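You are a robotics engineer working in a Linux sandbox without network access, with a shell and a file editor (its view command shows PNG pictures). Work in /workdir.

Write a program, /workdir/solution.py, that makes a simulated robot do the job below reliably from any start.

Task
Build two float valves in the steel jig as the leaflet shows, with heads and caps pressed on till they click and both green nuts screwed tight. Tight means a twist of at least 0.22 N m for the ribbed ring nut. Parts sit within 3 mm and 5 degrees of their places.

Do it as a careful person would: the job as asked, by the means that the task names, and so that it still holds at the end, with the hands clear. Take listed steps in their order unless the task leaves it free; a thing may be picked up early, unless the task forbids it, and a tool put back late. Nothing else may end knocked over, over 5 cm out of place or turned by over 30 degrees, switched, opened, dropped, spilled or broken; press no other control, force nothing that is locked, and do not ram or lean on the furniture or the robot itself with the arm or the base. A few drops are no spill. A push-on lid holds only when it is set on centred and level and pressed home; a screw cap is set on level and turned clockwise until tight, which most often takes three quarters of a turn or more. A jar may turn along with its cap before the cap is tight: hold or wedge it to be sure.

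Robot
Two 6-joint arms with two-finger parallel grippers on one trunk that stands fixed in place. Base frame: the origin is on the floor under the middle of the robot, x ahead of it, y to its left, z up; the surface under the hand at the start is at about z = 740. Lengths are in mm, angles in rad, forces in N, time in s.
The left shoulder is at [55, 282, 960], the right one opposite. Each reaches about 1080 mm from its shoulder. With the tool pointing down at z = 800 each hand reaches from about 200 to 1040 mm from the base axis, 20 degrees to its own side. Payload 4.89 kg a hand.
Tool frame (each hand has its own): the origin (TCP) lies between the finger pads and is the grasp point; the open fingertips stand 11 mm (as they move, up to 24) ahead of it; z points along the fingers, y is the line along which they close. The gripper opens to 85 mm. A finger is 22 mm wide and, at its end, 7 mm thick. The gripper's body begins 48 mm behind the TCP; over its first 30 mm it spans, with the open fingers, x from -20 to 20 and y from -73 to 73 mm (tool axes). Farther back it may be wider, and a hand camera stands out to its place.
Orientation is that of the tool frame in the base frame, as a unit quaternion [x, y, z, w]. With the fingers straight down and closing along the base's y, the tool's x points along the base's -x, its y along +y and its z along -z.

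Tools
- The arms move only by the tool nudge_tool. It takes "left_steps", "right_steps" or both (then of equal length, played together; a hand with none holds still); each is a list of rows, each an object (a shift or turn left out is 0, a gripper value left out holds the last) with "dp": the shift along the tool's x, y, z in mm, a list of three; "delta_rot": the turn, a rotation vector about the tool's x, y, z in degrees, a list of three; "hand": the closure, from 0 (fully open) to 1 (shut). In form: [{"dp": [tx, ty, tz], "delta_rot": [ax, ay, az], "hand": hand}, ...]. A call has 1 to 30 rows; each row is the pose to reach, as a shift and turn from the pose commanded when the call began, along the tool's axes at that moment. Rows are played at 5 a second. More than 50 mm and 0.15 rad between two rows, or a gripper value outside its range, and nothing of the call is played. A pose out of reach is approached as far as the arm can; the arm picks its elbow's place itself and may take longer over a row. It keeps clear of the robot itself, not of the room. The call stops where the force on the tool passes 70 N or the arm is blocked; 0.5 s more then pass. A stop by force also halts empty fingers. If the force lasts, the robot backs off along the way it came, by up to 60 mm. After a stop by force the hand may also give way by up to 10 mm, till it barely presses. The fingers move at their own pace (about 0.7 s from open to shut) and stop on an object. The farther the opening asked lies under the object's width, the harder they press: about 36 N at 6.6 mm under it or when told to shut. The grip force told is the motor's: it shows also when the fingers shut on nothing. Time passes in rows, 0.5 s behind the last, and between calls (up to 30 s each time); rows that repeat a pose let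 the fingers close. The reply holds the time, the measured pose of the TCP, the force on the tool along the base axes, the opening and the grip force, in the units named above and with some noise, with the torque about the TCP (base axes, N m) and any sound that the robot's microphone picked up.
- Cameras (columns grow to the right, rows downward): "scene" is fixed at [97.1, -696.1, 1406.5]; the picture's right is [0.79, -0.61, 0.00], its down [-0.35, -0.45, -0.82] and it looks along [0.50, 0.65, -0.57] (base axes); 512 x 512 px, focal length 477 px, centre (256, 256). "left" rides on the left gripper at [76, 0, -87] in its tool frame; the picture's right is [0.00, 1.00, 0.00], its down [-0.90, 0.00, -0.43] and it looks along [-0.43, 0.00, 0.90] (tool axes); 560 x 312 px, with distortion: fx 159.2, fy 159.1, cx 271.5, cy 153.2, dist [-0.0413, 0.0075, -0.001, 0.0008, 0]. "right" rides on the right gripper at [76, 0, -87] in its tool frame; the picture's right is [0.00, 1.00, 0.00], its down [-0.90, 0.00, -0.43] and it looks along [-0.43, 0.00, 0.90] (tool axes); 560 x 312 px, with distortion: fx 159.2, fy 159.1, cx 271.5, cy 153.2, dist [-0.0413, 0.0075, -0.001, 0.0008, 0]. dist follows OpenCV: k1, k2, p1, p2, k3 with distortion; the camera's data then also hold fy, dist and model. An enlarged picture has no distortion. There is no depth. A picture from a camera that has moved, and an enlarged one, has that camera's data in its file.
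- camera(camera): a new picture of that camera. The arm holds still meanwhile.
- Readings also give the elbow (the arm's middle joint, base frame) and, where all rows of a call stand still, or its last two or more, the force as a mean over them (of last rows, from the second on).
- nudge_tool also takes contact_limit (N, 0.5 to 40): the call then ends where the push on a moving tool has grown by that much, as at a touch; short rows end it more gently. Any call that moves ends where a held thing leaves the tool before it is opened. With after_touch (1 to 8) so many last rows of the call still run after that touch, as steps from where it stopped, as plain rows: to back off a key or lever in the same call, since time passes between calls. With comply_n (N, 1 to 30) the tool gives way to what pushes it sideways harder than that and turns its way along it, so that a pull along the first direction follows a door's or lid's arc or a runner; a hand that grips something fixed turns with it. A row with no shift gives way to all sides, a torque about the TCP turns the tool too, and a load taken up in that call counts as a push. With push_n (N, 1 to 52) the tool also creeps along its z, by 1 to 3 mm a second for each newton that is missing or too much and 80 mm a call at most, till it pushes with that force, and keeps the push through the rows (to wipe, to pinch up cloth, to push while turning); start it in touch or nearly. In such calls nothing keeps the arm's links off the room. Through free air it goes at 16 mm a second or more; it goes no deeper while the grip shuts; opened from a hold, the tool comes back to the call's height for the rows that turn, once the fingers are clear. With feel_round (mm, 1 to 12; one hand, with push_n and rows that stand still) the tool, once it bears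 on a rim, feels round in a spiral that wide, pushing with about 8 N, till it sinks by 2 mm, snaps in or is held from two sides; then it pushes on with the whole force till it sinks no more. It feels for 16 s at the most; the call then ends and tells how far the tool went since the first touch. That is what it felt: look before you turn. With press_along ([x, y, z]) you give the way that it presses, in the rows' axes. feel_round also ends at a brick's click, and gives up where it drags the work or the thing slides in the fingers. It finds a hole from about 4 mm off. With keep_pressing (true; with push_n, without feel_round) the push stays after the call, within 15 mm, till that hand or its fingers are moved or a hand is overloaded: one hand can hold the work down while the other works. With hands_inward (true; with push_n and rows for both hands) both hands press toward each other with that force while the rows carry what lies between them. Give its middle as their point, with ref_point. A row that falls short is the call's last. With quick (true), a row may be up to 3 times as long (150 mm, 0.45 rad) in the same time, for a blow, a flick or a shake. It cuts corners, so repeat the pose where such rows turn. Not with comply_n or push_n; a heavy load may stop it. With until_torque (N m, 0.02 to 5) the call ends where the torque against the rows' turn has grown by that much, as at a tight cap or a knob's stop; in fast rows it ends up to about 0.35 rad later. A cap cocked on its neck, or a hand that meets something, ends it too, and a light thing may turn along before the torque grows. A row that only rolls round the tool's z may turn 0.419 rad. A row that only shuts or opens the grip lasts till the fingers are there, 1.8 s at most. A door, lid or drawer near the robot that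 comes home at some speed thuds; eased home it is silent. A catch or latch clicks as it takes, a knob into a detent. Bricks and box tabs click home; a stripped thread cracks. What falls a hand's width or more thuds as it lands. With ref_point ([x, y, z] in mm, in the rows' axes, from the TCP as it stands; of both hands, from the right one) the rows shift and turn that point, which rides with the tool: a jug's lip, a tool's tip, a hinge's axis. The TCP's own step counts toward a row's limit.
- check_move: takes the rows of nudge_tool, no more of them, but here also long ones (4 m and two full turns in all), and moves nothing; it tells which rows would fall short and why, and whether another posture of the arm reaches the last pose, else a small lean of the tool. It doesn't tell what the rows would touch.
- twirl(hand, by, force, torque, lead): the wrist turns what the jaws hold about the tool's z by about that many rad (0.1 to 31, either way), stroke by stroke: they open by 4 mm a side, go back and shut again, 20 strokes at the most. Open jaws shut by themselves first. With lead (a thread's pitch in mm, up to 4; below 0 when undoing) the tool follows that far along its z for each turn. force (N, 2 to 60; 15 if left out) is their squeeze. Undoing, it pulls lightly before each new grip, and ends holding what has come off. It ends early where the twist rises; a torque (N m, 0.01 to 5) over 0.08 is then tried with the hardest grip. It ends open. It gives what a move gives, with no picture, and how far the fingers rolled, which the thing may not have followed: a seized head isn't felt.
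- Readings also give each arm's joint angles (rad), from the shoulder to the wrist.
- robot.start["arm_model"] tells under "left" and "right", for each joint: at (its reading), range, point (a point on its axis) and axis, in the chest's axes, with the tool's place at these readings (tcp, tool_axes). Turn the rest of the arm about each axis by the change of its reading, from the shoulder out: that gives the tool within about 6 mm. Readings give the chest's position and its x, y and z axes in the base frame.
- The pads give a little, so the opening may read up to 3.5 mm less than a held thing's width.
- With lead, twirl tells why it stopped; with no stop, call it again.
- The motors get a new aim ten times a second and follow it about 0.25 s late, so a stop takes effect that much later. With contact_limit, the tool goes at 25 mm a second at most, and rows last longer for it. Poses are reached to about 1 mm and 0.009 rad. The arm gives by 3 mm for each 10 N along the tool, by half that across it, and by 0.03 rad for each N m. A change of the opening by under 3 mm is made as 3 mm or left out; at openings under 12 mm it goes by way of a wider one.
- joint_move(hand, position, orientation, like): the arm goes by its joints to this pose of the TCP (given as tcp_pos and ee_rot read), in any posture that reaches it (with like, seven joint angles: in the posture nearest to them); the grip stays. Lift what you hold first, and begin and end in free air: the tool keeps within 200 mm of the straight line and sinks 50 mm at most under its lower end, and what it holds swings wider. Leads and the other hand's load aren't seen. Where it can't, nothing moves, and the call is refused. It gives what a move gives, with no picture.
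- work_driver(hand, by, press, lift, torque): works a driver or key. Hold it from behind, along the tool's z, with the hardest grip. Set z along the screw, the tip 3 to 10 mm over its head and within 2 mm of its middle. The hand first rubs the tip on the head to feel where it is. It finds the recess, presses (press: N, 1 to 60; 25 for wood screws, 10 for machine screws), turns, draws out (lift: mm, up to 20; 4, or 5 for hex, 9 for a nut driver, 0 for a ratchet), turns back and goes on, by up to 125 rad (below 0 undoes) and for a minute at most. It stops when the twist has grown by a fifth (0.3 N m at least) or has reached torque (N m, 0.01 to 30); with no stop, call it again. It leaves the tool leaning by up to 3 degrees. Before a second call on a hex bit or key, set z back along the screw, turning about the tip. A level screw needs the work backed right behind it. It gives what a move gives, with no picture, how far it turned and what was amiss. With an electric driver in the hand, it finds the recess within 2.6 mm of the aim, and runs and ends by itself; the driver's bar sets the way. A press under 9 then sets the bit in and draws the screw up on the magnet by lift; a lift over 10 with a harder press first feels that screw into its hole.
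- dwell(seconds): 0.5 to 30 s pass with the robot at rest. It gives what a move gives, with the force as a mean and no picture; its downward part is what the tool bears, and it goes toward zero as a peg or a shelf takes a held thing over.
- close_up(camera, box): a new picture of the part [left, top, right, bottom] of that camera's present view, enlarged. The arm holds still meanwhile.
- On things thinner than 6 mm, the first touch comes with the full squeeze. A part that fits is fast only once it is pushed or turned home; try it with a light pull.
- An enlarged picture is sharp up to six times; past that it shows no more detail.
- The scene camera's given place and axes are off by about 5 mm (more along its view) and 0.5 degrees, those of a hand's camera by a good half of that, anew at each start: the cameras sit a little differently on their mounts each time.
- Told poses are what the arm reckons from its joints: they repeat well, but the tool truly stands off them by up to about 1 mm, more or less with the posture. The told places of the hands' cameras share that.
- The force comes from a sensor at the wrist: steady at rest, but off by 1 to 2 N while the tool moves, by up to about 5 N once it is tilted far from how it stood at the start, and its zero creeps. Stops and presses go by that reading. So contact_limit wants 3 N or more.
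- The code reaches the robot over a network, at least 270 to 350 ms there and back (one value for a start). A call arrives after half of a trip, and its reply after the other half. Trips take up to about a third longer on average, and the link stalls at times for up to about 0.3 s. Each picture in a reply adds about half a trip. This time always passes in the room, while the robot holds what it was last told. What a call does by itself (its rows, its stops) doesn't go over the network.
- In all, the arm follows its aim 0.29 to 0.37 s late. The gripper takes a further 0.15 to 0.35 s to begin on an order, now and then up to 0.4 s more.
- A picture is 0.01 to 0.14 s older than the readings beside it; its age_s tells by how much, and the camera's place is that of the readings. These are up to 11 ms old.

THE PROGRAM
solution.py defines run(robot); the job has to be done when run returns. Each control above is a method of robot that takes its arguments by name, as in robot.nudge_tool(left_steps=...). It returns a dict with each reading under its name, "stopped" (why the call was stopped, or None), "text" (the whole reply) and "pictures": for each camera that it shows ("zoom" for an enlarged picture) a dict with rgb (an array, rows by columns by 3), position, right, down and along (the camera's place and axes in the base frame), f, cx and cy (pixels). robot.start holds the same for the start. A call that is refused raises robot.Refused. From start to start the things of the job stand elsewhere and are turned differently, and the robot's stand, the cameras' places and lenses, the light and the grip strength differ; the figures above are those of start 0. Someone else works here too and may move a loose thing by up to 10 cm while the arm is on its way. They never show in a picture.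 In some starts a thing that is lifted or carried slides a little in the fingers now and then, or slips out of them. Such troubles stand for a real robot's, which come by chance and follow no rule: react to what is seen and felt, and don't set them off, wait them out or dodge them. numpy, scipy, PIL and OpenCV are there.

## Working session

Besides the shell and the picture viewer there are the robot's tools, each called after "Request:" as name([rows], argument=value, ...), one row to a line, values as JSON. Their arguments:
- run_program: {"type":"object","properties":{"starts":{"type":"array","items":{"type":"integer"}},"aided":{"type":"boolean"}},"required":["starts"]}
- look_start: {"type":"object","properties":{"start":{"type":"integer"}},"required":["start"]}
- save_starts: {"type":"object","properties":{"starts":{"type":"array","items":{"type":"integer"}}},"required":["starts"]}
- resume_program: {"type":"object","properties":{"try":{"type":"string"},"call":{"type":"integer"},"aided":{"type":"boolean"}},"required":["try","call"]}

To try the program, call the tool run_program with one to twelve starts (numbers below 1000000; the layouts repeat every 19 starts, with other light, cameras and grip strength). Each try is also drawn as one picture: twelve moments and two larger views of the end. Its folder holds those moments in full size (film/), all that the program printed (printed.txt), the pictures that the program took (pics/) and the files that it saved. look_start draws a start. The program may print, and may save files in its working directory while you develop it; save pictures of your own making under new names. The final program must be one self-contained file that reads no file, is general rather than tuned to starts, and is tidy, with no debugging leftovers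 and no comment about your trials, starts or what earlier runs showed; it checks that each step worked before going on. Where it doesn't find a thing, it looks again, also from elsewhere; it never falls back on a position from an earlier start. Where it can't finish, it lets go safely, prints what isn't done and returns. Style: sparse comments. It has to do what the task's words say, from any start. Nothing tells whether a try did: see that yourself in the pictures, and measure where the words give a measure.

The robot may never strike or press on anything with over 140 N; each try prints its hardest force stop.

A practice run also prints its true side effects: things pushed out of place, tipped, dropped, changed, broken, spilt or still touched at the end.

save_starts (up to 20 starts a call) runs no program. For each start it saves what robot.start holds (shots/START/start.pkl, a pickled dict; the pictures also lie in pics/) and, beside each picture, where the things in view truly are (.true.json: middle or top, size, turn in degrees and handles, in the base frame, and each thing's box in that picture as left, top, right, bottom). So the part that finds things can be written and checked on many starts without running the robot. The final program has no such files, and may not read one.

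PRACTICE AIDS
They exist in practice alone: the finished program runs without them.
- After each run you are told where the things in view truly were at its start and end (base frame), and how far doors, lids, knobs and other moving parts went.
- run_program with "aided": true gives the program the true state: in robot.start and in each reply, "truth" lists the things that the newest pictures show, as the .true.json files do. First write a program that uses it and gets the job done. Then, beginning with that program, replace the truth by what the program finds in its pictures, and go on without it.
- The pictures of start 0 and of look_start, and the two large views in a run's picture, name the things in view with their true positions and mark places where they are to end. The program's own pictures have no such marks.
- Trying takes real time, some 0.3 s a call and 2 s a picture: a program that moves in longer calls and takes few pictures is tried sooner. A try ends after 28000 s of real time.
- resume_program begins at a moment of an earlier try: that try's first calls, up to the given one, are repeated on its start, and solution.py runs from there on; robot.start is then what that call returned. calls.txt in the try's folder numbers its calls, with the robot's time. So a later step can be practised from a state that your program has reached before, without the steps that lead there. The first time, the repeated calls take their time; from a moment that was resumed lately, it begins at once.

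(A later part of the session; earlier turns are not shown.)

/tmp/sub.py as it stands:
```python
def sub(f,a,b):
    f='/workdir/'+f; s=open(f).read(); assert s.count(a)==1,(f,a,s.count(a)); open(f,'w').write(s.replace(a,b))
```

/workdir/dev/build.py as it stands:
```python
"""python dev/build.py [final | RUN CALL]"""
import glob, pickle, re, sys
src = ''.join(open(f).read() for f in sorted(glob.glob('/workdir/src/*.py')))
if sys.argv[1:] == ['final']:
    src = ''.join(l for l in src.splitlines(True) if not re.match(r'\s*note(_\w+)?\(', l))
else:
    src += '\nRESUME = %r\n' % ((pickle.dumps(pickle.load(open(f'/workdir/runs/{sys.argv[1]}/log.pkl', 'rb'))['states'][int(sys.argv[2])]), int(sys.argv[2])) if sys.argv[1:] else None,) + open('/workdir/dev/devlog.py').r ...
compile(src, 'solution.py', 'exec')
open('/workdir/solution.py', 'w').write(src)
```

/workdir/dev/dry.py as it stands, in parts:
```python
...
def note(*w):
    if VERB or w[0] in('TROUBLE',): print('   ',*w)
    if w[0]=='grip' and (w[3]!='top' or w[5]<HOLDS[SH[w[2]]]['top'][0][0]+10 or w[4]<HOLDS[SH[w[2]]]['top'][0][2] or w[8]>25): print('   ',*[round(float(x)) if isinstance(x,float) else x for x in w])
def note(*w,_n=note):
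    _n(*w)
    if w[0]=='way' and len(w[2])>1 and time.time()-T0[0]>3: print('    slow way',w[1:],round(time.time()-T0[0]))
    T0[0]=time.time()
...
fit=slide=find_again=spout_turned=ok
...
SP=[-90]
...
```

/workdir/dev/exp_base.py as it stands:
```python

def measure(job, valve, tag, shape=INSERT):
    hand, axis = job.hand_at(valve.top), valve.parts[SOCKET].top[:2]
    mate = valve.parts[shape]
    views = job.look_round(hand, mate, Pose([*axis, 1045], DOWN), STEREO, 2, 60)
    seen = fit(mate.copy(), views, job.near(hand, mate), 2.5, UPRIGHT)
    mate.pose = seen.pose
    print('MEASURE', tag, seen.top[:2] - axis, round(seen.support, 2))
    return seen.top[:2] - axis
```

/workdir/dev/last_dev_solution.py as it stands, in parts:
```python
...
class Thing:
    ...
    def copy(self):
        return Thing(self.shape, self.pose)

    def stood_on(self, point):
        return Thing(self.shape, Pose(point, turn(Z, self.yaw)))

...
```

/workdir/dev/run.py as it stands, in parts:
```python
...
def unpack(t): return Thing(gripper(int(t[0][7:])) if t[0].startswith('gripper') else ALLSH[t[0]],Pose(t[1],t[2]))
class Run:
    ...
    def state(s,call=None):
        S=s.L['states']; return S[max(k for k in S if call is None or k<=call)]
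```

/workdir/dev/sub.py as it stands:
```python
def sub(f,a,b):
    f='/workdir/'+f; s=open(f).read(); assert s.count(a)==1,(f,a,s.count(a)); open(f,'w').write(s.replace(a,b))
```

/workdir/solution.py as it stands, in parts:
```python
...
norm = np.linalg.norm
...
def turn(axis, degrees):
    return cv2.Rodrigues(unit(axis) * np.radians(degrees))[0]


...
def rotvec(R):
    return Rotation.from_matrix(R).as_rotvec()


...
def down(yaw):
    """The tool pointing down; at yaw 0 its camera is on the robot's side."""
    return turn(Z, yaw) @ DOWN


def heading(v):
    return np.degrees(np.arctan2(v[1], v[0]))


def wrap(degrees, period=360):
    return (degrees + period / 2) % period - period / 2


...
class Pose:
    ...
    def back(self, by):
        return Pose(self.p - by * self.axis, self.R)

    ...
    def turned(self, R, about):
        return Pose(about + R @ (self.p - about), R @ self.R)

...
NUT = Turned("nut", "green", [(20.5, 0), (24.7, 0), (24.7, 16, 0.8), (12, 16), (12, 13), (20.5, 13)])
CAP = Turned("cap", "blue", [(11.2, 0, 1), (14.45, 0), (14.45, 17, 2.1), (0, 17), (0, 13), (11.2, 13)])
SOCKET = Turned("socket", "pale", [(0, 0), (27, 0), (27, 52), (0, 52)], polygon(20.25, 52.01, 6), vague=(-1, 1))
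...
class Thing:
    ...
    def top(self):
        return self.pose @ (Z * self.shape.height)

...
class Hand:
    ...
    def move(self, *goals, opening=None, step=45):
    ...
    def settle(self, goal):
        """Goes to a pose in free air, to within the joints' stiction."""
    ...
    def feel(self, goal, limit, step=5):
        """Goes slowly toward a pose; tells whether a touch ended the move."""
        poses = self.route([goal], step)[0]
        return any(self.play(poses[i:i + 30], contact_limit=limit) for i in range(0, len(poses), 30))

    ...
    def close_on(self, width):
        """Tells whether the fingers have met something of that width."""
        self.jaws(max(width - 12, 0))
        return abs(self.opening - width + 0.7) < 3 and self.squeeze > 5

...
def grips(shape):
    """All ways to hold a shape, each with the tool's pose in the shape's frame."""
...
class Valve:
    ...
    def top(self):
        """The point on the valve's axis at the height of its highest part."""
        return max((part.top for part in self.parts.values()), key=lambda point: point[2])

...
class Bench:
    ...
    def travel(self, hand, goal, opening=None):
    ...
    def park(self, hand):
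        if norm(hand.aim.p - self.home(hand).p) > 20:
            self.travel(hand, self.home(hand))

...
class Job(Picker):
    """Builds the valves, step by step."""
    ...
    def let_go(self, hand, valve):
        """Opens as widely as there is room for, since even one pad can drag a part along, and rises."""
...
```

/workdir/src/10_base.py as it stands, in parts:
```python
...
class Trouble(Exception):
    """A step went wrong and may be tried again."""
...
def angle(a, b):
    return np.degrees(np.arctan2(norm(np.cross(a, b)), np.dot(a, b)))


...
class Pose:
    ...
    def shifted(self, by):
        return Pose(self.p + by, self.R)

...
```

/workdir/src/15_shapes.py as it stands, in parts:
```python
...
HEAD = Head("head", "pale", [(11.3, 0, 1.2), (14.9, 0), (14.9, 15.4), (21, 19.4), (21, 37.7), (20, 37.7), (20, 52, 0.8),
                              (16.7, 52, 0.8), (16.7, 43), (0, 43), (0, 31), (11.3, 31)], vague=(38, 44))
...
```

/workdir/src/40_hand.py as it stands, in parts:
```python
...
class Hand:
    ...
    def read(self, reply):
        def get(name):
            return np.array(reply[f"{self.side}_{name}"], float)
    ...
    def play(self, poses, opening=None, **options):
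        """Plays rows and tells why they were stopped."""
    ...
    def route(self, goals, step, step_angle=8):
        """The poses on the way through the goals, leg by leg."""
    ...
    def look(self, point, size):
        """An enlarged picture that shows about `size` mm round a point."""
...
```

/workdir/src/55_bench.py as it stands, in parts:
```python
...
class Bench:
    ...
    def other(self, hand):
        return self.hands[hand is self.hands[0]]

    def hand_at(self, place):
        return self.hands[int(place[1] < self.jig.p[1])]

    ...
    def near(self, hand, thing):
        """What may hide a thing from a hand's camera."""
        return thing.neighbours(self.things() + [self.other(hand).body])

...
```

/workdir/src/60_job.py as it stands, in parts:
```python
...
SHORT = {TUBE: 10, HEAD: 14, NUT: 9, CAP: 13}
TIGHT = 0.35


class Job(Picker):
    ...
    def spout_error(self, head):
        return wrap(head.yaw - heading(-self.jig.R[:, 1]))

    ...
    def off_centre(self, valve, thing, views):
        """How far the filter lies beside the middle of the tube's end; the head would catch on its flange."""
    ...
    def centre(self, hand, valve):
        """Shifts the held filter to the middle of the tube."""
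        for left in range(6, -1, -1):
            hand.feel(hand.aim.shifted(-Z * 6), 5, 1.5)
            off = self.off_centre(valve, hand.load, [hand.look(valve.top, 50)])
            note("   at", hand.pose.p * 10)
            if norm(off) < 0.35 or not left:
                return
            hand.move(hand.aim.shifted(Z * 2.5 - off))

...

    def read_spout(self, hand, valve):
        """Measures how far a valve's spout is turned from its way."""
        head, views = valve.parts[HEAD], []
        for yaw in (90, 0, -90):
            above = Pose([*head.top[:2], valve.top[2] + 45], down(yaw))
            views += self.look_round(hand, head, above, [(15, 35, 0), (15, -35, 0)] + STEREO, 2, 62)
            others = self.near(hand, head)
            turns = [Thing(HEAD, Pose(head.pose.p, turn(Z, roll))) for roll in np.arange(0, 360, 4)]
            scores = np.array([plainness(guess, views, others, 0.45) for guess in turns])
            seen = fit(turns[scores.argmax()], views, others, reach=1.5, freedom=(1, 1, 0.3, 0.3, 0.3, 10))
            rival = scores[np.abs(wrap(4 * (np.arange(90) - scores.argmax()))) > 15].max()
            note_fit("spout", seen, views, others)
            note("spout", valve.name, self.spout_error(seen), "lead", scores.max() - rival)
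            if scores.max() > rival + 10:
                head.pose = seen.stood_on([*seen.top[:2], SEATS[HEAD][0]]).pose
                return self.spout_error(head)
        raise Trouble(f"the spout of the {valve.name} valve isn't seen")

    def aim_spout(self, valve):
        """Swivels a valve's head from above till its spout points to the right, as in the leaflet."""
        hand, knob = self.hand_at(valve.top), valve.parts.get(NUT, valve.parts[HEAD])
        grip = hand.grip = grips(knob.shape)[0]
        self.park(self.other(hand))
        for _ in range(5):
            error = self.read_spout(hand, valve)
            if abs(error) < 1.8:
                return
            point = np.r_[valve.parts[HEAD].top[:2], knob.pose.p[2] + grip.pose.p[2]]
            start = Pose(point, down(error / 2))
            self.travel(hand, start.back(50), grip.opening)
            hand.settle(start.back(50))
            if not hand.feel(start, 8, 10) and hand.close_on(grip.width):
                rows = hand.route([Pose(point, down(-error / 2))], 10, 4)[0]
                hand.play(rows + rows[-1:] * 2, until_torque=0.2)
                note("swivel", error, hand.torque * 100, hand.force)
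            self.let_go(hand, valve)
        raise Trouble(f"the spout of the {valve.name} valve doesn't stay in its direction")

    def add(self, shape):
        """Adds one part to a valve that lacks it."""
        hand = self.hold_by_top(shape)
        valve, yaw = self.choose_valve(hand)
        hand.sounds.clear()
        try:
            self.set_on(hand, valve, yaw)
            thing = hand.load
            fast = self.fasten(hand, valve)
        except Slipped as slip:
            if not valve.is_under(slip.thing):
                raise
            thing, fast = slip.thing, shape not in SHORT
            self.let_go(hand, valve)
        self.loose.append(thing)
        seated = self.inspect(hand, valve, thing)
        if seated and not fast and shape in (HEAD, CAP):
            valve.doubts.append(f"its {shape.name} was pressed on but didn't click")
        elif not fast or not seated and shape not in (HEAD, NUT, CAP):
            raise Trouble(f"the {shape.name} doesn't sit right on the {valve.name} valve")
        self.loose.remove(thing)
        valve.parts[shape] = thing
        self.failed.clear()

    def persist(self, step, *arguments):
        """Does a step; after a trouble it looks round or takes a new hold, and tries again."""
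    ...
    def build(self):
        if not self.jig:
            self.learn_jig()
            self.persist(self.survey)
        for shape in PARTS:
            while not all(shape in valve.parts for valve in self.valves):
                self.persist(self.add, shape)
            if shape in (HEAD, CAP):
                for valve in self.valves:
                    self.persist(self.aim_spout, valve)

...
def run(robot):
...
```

```bash
cd /workdir; python dev/build.py 041_start54 1017; cat dev/exp_base.py >> solution.py; cat >> solution.py <<'EOF'
def experiment(self):
    valve = self.valves[0]
    hand, knob = self.hands[0], valve.parts[NUT]
    axis = valve.parts[SOCKET].top[:2]
    grip = hand.grip = grips(NUT)[0]
    self.park(self.hands[1])
    off = measure(self, valve, 'base', CAP)
    out = []
    for wish, slack, align in (((0, 0), 1, 0), ((0, 0), 1, 0), ((-2, 0), 1, 0), ((0, 0), 1, 0), ((0, 2), 1, 0), ((0, 0), 1, 0), ((2, 0), 1, 1), ((0, 0), 1, 1)):
        way = np.r_[np.array(wish) - off, 0]
        yaw = wrap(heading(way) - 90, 180) * align
        start = Pose([*axis + 0.7 * off, knob.pose.p[2] + grip.pose.p[2]], down(yaw))
        self.travel(hand, start.back(50), grip.opening)
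        hand.settle(start.back(50))
        hand.feel(start, 8, 10)
        hand.close_on(grip.width)
        f, t = hand.force, hand.torque
        a = norm(way) / 1.08 + slack
        hand.move(start.turned(turn(np.cross(Z, way), a), np.r_[axis, 917]))
        print('   bent', round(a, 1), np.degrees(rotvec(hand.pose.R @ start.R.T)), hand.force - f, (hand.torque - t) * 100)
        self.let_go(hand, valve)
        off = measure(self, valve, f'{wish} {slack} {align}', CAP)
Job.build = experiment
EOF
```

```text
(no output)
```

Request:
resume_program(try="041_start54", call=1017)

```text
start 54: the program ran to its end; ended at 1901 s after 134 calls; force stops 0; side effects: none; picture: runs/045_start54/film.png
truly, at the start (base frame, mm): riser tube middle [803.0, 290.0, 831.0], turned 53.0 degrees; height collar middle [696.0, 160.0, 758.0], turned 90.0 degrees; float guard middle [723.0, 223.0, 764.0], turned 82.0 degrees; ring float middle [803.0, 88.0, 771.0], turned 2.0 degrees; inlet filter middle [594.0, 70.0, 768.0], turned 120.0 degrees; rubber diaphragm middle [509.0, 148.0, 747.0], turned 63.0 degrees; pilot insert middle [644.0, 213.0, 759.0], turned -102.0 degrees; riser tube middle [611.0, -477.0, 831.0], turned 131.0 degrees; height collar middle [680.0, -360.0, 758.0], turned -90.0 degrees; float guard middle [782.0, -350.0, 764.0], turned 32.0 degrees; ring float middle [796.0, -455.0, 771.0], turned 137.0 degrees; inlet filter middle [518.0, -308.0, 748.0], turned -112.0 degrees; rubber diaphragm middle [543.0, -462.0, 751.0], turned -104.0 degrees; pilot insert middle [595.0, -334.0, 759.0], turned -90.0 degrees; spout head middle [665.0, 78.0, 763.0], turned 140.0 degrees; ribbed ring nut middle [685.0, 312.0, 754.0], turned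 40.0 degrees
truly, at the end (base frame, mm): riser tube middle [660.0, -30.0, 842.0], turned 87.0 degrees; height collar middle [660.0, -30.0, 818.0], turned 79.0 degrees; float guard middle [660.0, -31.0, 848.0], turned 80.0 degrees; ring float middle [659.0, -30.0, 859.0], turned 0.0 degrees; pilot insert middle [660.0, -30.0, 970.0], turned -104.0 degrees; riser tube middle [660.0, -151.0, 842.0], turned 150.0 degrees; height collar middle [660.0, -151.0, 818.0], turned -52.0 degrees; float guard middle [660.0, -150.0, 848.0], turned 46.0 degrees; ring float middle [660.0, -151.0, 859.0], turned 136.0 degrees; pilot insert middle [660.0, -151.0, 969.0], turned -89.0 degrees; spout head middle [660.0, -37.0, 935.0], turned -92.0 degrees; ribbed ring nut middle [660.0, -30.0, 960.0], turned -59.0 degrees; dust cap middle [660.0, -30.0, 979.0], turned 39.0 degrees; spout head middle [660.0, -158.0, 935.0], turned -88.0 degrees; ribbed ring nut middle [660.0, -151.0, 960.0], turned 84.0 degrees; dust cap middle [660.0, -151.0, 979.0], turned -87.0 degrees
MEASURE base [ 1.5 -1.7] 0.62
   bent 3.1 [-2.1 -1.6  0.1] [0.5 0.5 2.1] [10.  7. -1.]
MEASURE (0, 0) 1 0 [-0.1 -0.1] 0.6
   bent 1.1 [-0.9  0.7  0.1] [ 0.2  0.5 -0.3] [ 13. -13.   1.]
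MEASURE (0, 0) 1 0 [0.2 0.4] 0.6
   bent 3.1 [ 0.3 -2.7  0.1] [-0.4 -0.1  0. ] [-1. 11. -3.]
MEASURE (-2, 0) 1 0 [-0.1  0.4] 0.6
   bent 1.4 [1.  0.2 0. ] [-0.3 -0.2 -0.1] [-16.  -5.   1.]
MEASURE (0, 0) 1 0 [-0.  -0.5] 0.61
   bent 3.3 [-3.  0.  0.] [0.  1.3 0.1] [ 2.  1. -1.]
MEASURE (0, 2) 1 0 [0.  1.9] 0.62
   bent 2.8 [ 2.9  0.2 -0.5] [-0.4 -0.6 -0.8] [-16.  -1.  -1.]
MEASURE (0, 0) 1 0 [ 0.2 -0.4] 0.6
   bent 2.7 [-0.6  2.1 -0.1] [ 0.1  0.6 -0.9] [  8. -17.   2.]
MEASURE (2, 0) 1 1 [ 2.2 -0. ] 0.59
   bent 3.0 [-0.2 -2.9 -0.1] [-0.4  1.  -0.2] [ 0. 15.  0.]
MEASURE (0, 0) 1 1 [-0.4  0. ] 0.58
The left valve has all its parts.
The right valve has all its parts.
```

```bash
cd /workdir
python - <<'EOF'
exec(open('/workdir/dev/sub.py').read())
f='src/60_job.py'
sub(f,'''        for left in range(6, -1, -1):
            hand.feel(hand.aim.shifted(-Z * 6), 5, 1.5)
            off = self.off_centre(valve, hand.load, [hand.look(valve.top, 50)])
            note("   at", hand.pose.p * 10)
            if norm(off) < 0.35 or not left:
                return
''','''        for enough in (*np.linspace(0.3, 0.6, 9), np.inf):
            hand.feel(hand.aim.shifted(-Z * 6), 5, 1.5)
            off = self.off_centre(valve, hand.load, [hand.look(valve.top, 50)])
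            note("   at", hand.pose.p * 10)
            if norm(off) < enough:
                return
''')
sub(f,'''    def read_spout(self, hand, valve):
        """Measures how far a valve's spout is turned from its way."""
        head, views = valve.parts[HEAD], []
''','''    def read_head(self, hand, valve):
        """Measures how far a valve's spout is turned from its way, and where the top of the valve is."""
        head, summit, views = valve.parts[HEAD], valve.parts.get(CAP, valve.parts[HEAD]), []
''')
sub(f,'''                return self.spout_error(head)
        raise''','''                seen = fit(summit.copy(), views, self.near(hand, summit), 2.5, (2, 2, 0.3, 2, 2, 3))
                return self.spout_error(head), seen.top
        raise''')
a=open(f).read()
i=a.index('    def aim_spout(self, valve):'); j=a.index('    def add(self, shape):')
a=a[:i]+'''    def true_up(self, valve):
        """Grips a valve's head from above and turns it till it stands upright, its spout to the right as in the leaflet."""
        hand, knob = self.hand_at(valve.top), valve.parts.get(NUT, valve.parts[HEAD])
        grip = hand.grip = grips(knob.shape)[0]
        neck = np.r_[valve.parts[SOCKET].top[:2], NECK]
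        self.park(self.other(hand))
        for enough in np.linspace(1.2, 2.4, 7):
            error, top = self.read_head(hand, valve)
            point, lean = np.r_[valve.parts[HEAD].top[:2], knob.pose.p[2] + grip.pose.p[2]], angle(top - neck, Z)
            note("true up", valve.name, error, "lean", lean, (top - neck)[:2])
            if abs(error) > 1.8:
                start, goal, torque = Pose(point, down(error / 2)), Pose(point, down(-error / 2)), 0.2
            elif lean > enough:
                start = Pose(point, down(wrap(heading(top - neck) - 90, 180)))
                goal, torque = start.turned(turn(np.cross(top - neck, Z), min(lean, 4) + 0.8), neck), 0.5
            else:
                return
            self.travel(hand, start.back(50), grip.opening)
            hand.settle(start.back(50))
            if not hand.feel(start, 8, 10) and hand.close_on(grip.width):
                rows = hand.route([goal], 10, 4)[0]
                hand.play(rows + rows[-1:] * 2, until_torque=torque)
                note("swivel", error, hand.torque * 100, hand.force)
            self.let_go(hand, valve)
        raise Trouble(f"the head of the {valve.name} valve doesn't stay as it should stand")

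'''+a[j:]
a=a.replace('self.persist(self.aim_spout, valve)','self.persist(self.true_up, valve)')
a=a.replace('TIGHT = 0.35\n','NECK, TIGHT = 917, 0.35\n')
open(f,'w').write(a)
EOF
grep -n "aim_spout\|read_spout" -r src dev/*.py | grep -v last_dev; cat dev/dry.py
```

```text
dev/dry.py:14:    if sys._getframe(1).f_code.co_name=="read_spout": thing.pose=Pose(thing.pose.p,turn(Z,SP[0]))
dev/dry.py:57:    _rs=job.read_spout; cnt=[0]
dev/dry.py:60:    job.read_spout=rs
"""kinematic dry run of the planner on detected layouts"""
import sys; args=sys.argv[1:]
exec(open('/workdir/dev/lib.py').read())
VERB='-v' in args; args=[a for a in args if a!='-v']
def note(*w):
    if VERB or w[0] in('TROUBLE',): print('   ',*w)
    if w[0]=='grip' and (w[3]!='top' or w[5]<HOLDS[SH[w[2]]]['top'][0][0]+10 or w[4]<HOLDS[SH[w[2]]]['top'][0][2] or w[8]>25): print('   ',*[round(float(x)) if isinstance(x,float) else x for x in w])
def note(*w,_n=note):
    _n(*w)
    if w[0]=='way' and len(w[2])>1 and time.time()-T0[0]>3: print('    slow way',w[1:],round(time.time()-T0[0]))
    T0[0]=time.time()
T0=[time.time()]
def ok(thing,*a,**k):
    if sys._getframe(1).f_code.co_name=="read_spout": thing.pose=Pose(thing.pose.p,turn(Z,SP[0]))
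    thing.support=thing.latest=1; thing.expected=100; return thing
fit=slide=find_again=spout_turned=ok
def plainness(t,*a): return -abs(wrap(t.yaw-SP[0]))*2
SP=[-90]
def best_fit(things,*a,**k): return ok(things[0])
Hand.look=Hand.snap=lambda s,*a: None
class Dry:
    width=0; Refused=KeyError
    def __init__(s,i):
        s.start=pickle.load(open(f'/workdir/shots/{i}/start.pkl','rb')); s.r=dict(s.start); s.rows=0; s.calls=0
        s.ch={k:Chain(s.start,k) for k in('left','right')}
    def nudge_tool(s,left_steps=None,right_steps=None,contact_limit=None,**o):
        k='left' if left_steps else 'right'; rows=left_steps or right_steps; r=s.r; assert len(rows)<=30
        P=Pose(r[k+'_tcp_pos'],Rotation.from_quat(r[k+'_ee_rot']).as_matrix()); q=np.array(r[k+'_joint angles'])[Chain.JOINTS]
        r['heard']=None; r['stopped']=None; last=P; s.calls+=1; s.rows+=len(rows)+5
        if sys._getframe(3).f_code.co_name=='press_till_click': r['heard']='snap'
        for row in rows:
            T=P@Pose(row['dp'],spin(np.radians(row['delta_rot'])))
            assert norm(T.p-last.p)<50 and norm(rotvec(last.R.T@T.R))<0.419
            q=s.ch[k].solve(T,q); assert q is not None,T.p
            assert (q>s.ch[k].range[:,0]).all() and (q<s.ch[k].range[:,1]).all(),q
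            last=T
            if 'hand' in row:
                w=85*(1-row['hand']); closing=sys._getframe(3).f_code.co_name=='jaws' and w<r[k+'_opening']
                r[k+'_opening']=(w+12 if w else 11) if closing else w; r[k+'_gripper_force']=35 if closing else 0
        r[k+'_tcp_pos']=last.p; r[k+'_ee_rot']=Rotation.from_matrix(last.R).as_quat(); a=np.zeros(7); a[Chain.JOINTS]=q; r[k+'_joint angles']=a
        return r
    def check_move(s,**k): return {'text':'every row'}
    def twirl(s,**k): return dict(s.r,**{'fingers rolled':18,'stopped':'torque asked'})
for i in map(int,args):
    DRY=Dry(i); job=Job(DRY); F=pickle.load(open(f'/workdir/dev/fixed_{i}.pkl','rb'))
    job.jig=Pose(F['jig']); job.leaflet=Thing(LEAFLET,Pose(*F['leaf']))
    job.fixed=[job.leaflet,Thing(PLATE,job.jig@Pose([-60,0,-50]))]+[Thing(HOLDERS[k],Pose(p)) for k,p in F['holders']]
    job.valves=[Valve(h.side,Thing(SOCKET,job.jig@p)) for h,(_,p) in zip(job.hands,SOCKETS.members)]
    job.loose=[Thing(SH[n],Pose(p,R)) for n,p,R in pickle.load(open(f'/workdir/dev/found_{i}.pkl','rb'))]
    for t in job.loose:
        if t.tilt<7 or t.shape is DIAPHRAGM: t.pose=Pose([*t.middle[:2],752 if t.pose.p[2]>750 else MAT if t.pose.p[2]>743 else TABLE],turn(Z,heading(t.pose.R[:,0])))
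    job.search=lambda p: None
    def nosurvey(*a): raise Trouble('survey')
    t0=time.time(); print('layout',i,job.jig.p)
    n=sum(len(job.sweep(h,[job.jig.p[:2]+[x,h.sign*y] for k,x in enumerate((-60,80,220)) for y in (110,270,430)[::(-1)**k]])) for h in job.hands)
    job.survey=nosurvey; job.off_centre=lambda *a: np.zeros(3)
    _rs=job.read_spout; cnt=[0]
    def rs(h,v,_rs=_rs,cnt=cnt):
        cnt[0]+=1; SP[0]=-102 if cnt[0]%2 else -90; return _rs(h,v)
    job.read_spout=rs
    try: job.build()
    except Trouble as e: print('   FAILED',e)
    print('    views',n,'cpu %.0f'%(time.time()-t0),'calls',DRY.calls,'sim %.0f s'%(DRY.rows/5),'spouts',[round(job.spout_error(v.parts[HEAD])) for v in job.valves if HEAD in v.parts],flush=True)
```

```bash
cd /workdir; python - <<'EOF'
exec(open('/workdir/dev/sub.py').read())
f='src/60_job.py'
sub(f,'''        raise Trouble(f"the head of the {valve.name} valve doesn't stay as it should stand")
''','''        if CAP in valve.parts:
            valve.doubts.append("its head doesn't stay upright with the spout to the right")
''')
f='dev/dry.py'
sub(f,'co_name=="read_spout"','co_name=="read_head"')
sub(f,'''    _rs=job.read_spout; cnt=[0]
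    def rs(h,v,_rs=_rs,cnt=cnt):
        cnt[0]+=1; SP[0]=-102 if cnt[0]%2 else -90; return _rs(h,v)
    job.read_spout=rs''','''    _rs=job.read_head; cnt=[0]
    def rs(h,v,_rs=_rs,cnt=cnt):
        k=cnt[0]%4; cnt[0]+=1; SP[0]=-102 if k==0 else -90; e,top=_rs(h,v)
        return e,np.r_[v.parts[SOCKET].top[:2]+[(0,0),(2.5,0.1),(2.5,-0.1),(0,0)][k],top[2]]
    job.read_head=rs''')
EOF
cat dev/dryall.sh; time bash dev/dryall.sh 2>&1 | grep -v "grip" | cut -c1-150 | tail -70
```

```text
cd /workdir; export OMP_NUM_THREADS=1 OPENBLAS_NUM_THREADS=1; python dev/dry.py 0 1 2 3 4 5 6 7 8 > /tmp/o1 2>&1 & python dev/dry.py 9 10 11 12 13 14 15 16 17 18 > /tmp/o2 2>&1; wait; cat /tmp/o1 /tmp/o2
layout 0 [610. -40. 800.]
    views 18 cpu 14 calls 490 sim 1039 s spouts [0, 0]
layout 1 [660. -90. 800.]
    views 18 cpu 17 calls 512 sim 1099 s spouts [0, 0]
layout 2 [610. -40. 800.]
    views 18 cpu 17 calls 525 sim 1135 s spouts [0, 0]
layout 3 [610. -40. 800.]
    slow way ('left', [array([581., 120., 923.]), array([581., 120., 923.]), array([485., -90., 960.])]) 15
    views 18 cpu 34 calls 523 sim 1129 s spouts [0, 0]
layout 4 [660. -40. 800.]
    views 18 cpu 15 calls 503 sim 1076 s spouts [0, 0]
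layout 5 [660.  10. 800.]
    slow way ('left', [array([705., 161., 997.]), array([535., -40., 997.]), array([535., -40., 960.])]) 4
    views 18 cpu 23 calls 521 sim 1129 s spouts [0, 0]
layout 6 [610. -90. 800.]
    views 18 cpu 14 calls 503 sim 1075 s spouts [0, 0]
layout 7 [610. -90. 800.]
    views 18 cpu 23 calls 501 sim 1074 s spouts [0, 0]
layout 8 [660. -90. 800.]
    views 18 cpu 19 calls 501 sim 1071 s spouts [0, 0]
layout 9 [610. -90. 800.]
    views 18 cpu 19 calls 503 sim 1078 s spouts [0, 0]
layout 10 [610. -40. 800.]
    views 18 cpu 17 calls 514 sim 1109 s spouts [0, 0]
layout 11 [660.  10. 800.]
    views 18 cpu 18 calls 503 sim 1076 s spouts [0, 0]
layout 12 [610. -40. 800.]
    views 18 cpu 16 calls 504 sim 1081 s spouts [0, 0]
layout 13 [710. -40. 800.]
    views 18 cpu 14 calls 494 sim 1053 s spouts [0, 0]
layout 14 [610. -40. 800.]
    views 18 cpu 15 calls 502 sim 1076 s spouts [0, 0]
layout 15 [610. -90. 800.]
    views 18 cpu 15 calls 502 sim 1077 s spouts [0, 0]
layout 16 [660. -90. 800.]
    views 18 cpu 18 calls 516 sim 1116 s spouts [0, 0]
layout 17 [660.  10. 800.]
    views 18 cpu 18 calls 526 sim 1141 s spouts [0, 0]
layout 18 [660. -90. 800.]
    views 18 cpu 15 calls 503 sim 1077 s spouts [0, 0]
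real	2m57.024s
user	5m40.918s
sys	0m0.534s
```

```bash
cd /workdir; cat > /tmp/t.py <<'EOF'
exec(open('/workdir/dev/run.py').read())
np.set_printoptions(precision=1,suppress=True,linewidth=220,sign=' ')
for name in sys.argv[1:]:
    R=Run(name); S=R.state()
    for vn,parts in S['valves']:
        ax=unpack(parts[0]).top[:2]
        out=f"{name} {vn:5s}"
        ids=[i for i in R.ids('spout','head') if norm(unpack(R.fits[i]['thing']).top[:2]-ax)<10]
        for i in ids:
            t,V,O=R.fit(i)
            caps=[o for o in O if o.shape is CAP and norm(o.top[:2]-ax)<10]
            t=t.stood_on([*t.top[:2],909])
            s=caps[0] if caps else t
            O2=[p for p in O if p is not s]+([t] if caps else [])
            seen=fit(s.copy(),V,O2,2.5,(2,2,0.3,2,2,3))
            out+=f" | {s.shape.name}{seen.top[:2]-ax} {angle(seen.top-np.r_[ax,917],Z):.1f}"
        print(out)
EOF
python /tmp/t.py 036_start44 036_start47 036_start48 036_start49 036_start52 041_start54
```

```text
036_start44 left  | head[-0.4  0.2] 0.6 | cap[ 0.7 -1.1] 1.1
036_start44 right | head[-0.5  0.3] 0.8 | cap[ 0.9  0. ] 0.7 | cap[ 0.7 -0.1] 0.6
036_start47 left  | head[ 2.1  0.2] 2.7 | cap[ 2.2 -1.8] 2.2 | cap[ 2.4 -1.3] 2.2
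036_start47 right | head[-0.3  0.2] 0.5 | cap[ 0.3 -0.2] 0.3
036_start48 left  | head[-0.9  0.2] 1.2 | cap[ 2.2 -1.3] 2.0 | cap[ 2.4 -0.9] 2.1
036_start48 right | head[-0.1  0.3] 0.4 | cap[ 0.1 -0.8] 0.7
036_start49 left  | head[-0.   0.1] 0.2 | cap[ 1.4 -1.1] 1.4
036_start49 right | head[-0.1 -0.2] 0.4 | cap[ 0.3 -0.9] 0.7 | cap[ 0.4 -1. ] 0.9
036_start52 left  | head[-0.7  0.3] 1.1 | cap[-0.3 -1.9] 1.5 | cap[-0.2 -1.8] 1.5
036_start52 right | head[-0.2  0.5] 0.7 | cap[ 1.2 -1.1] 1.3
041_start54 left  | head[-0.2  0.3] 0.5 | cap[ 1.7 -1.9] 2.1 | cap[ 2.2 -1.8] 2.3
041_start54 right | head[-0.2  0.1] 0.3 | cap[-0.2 -1.6] 1.3 | cap[-0.2 -1.3] 1.1
```

```bash
cd /workdir; python dev/build.py
```

```text
(no output)
```

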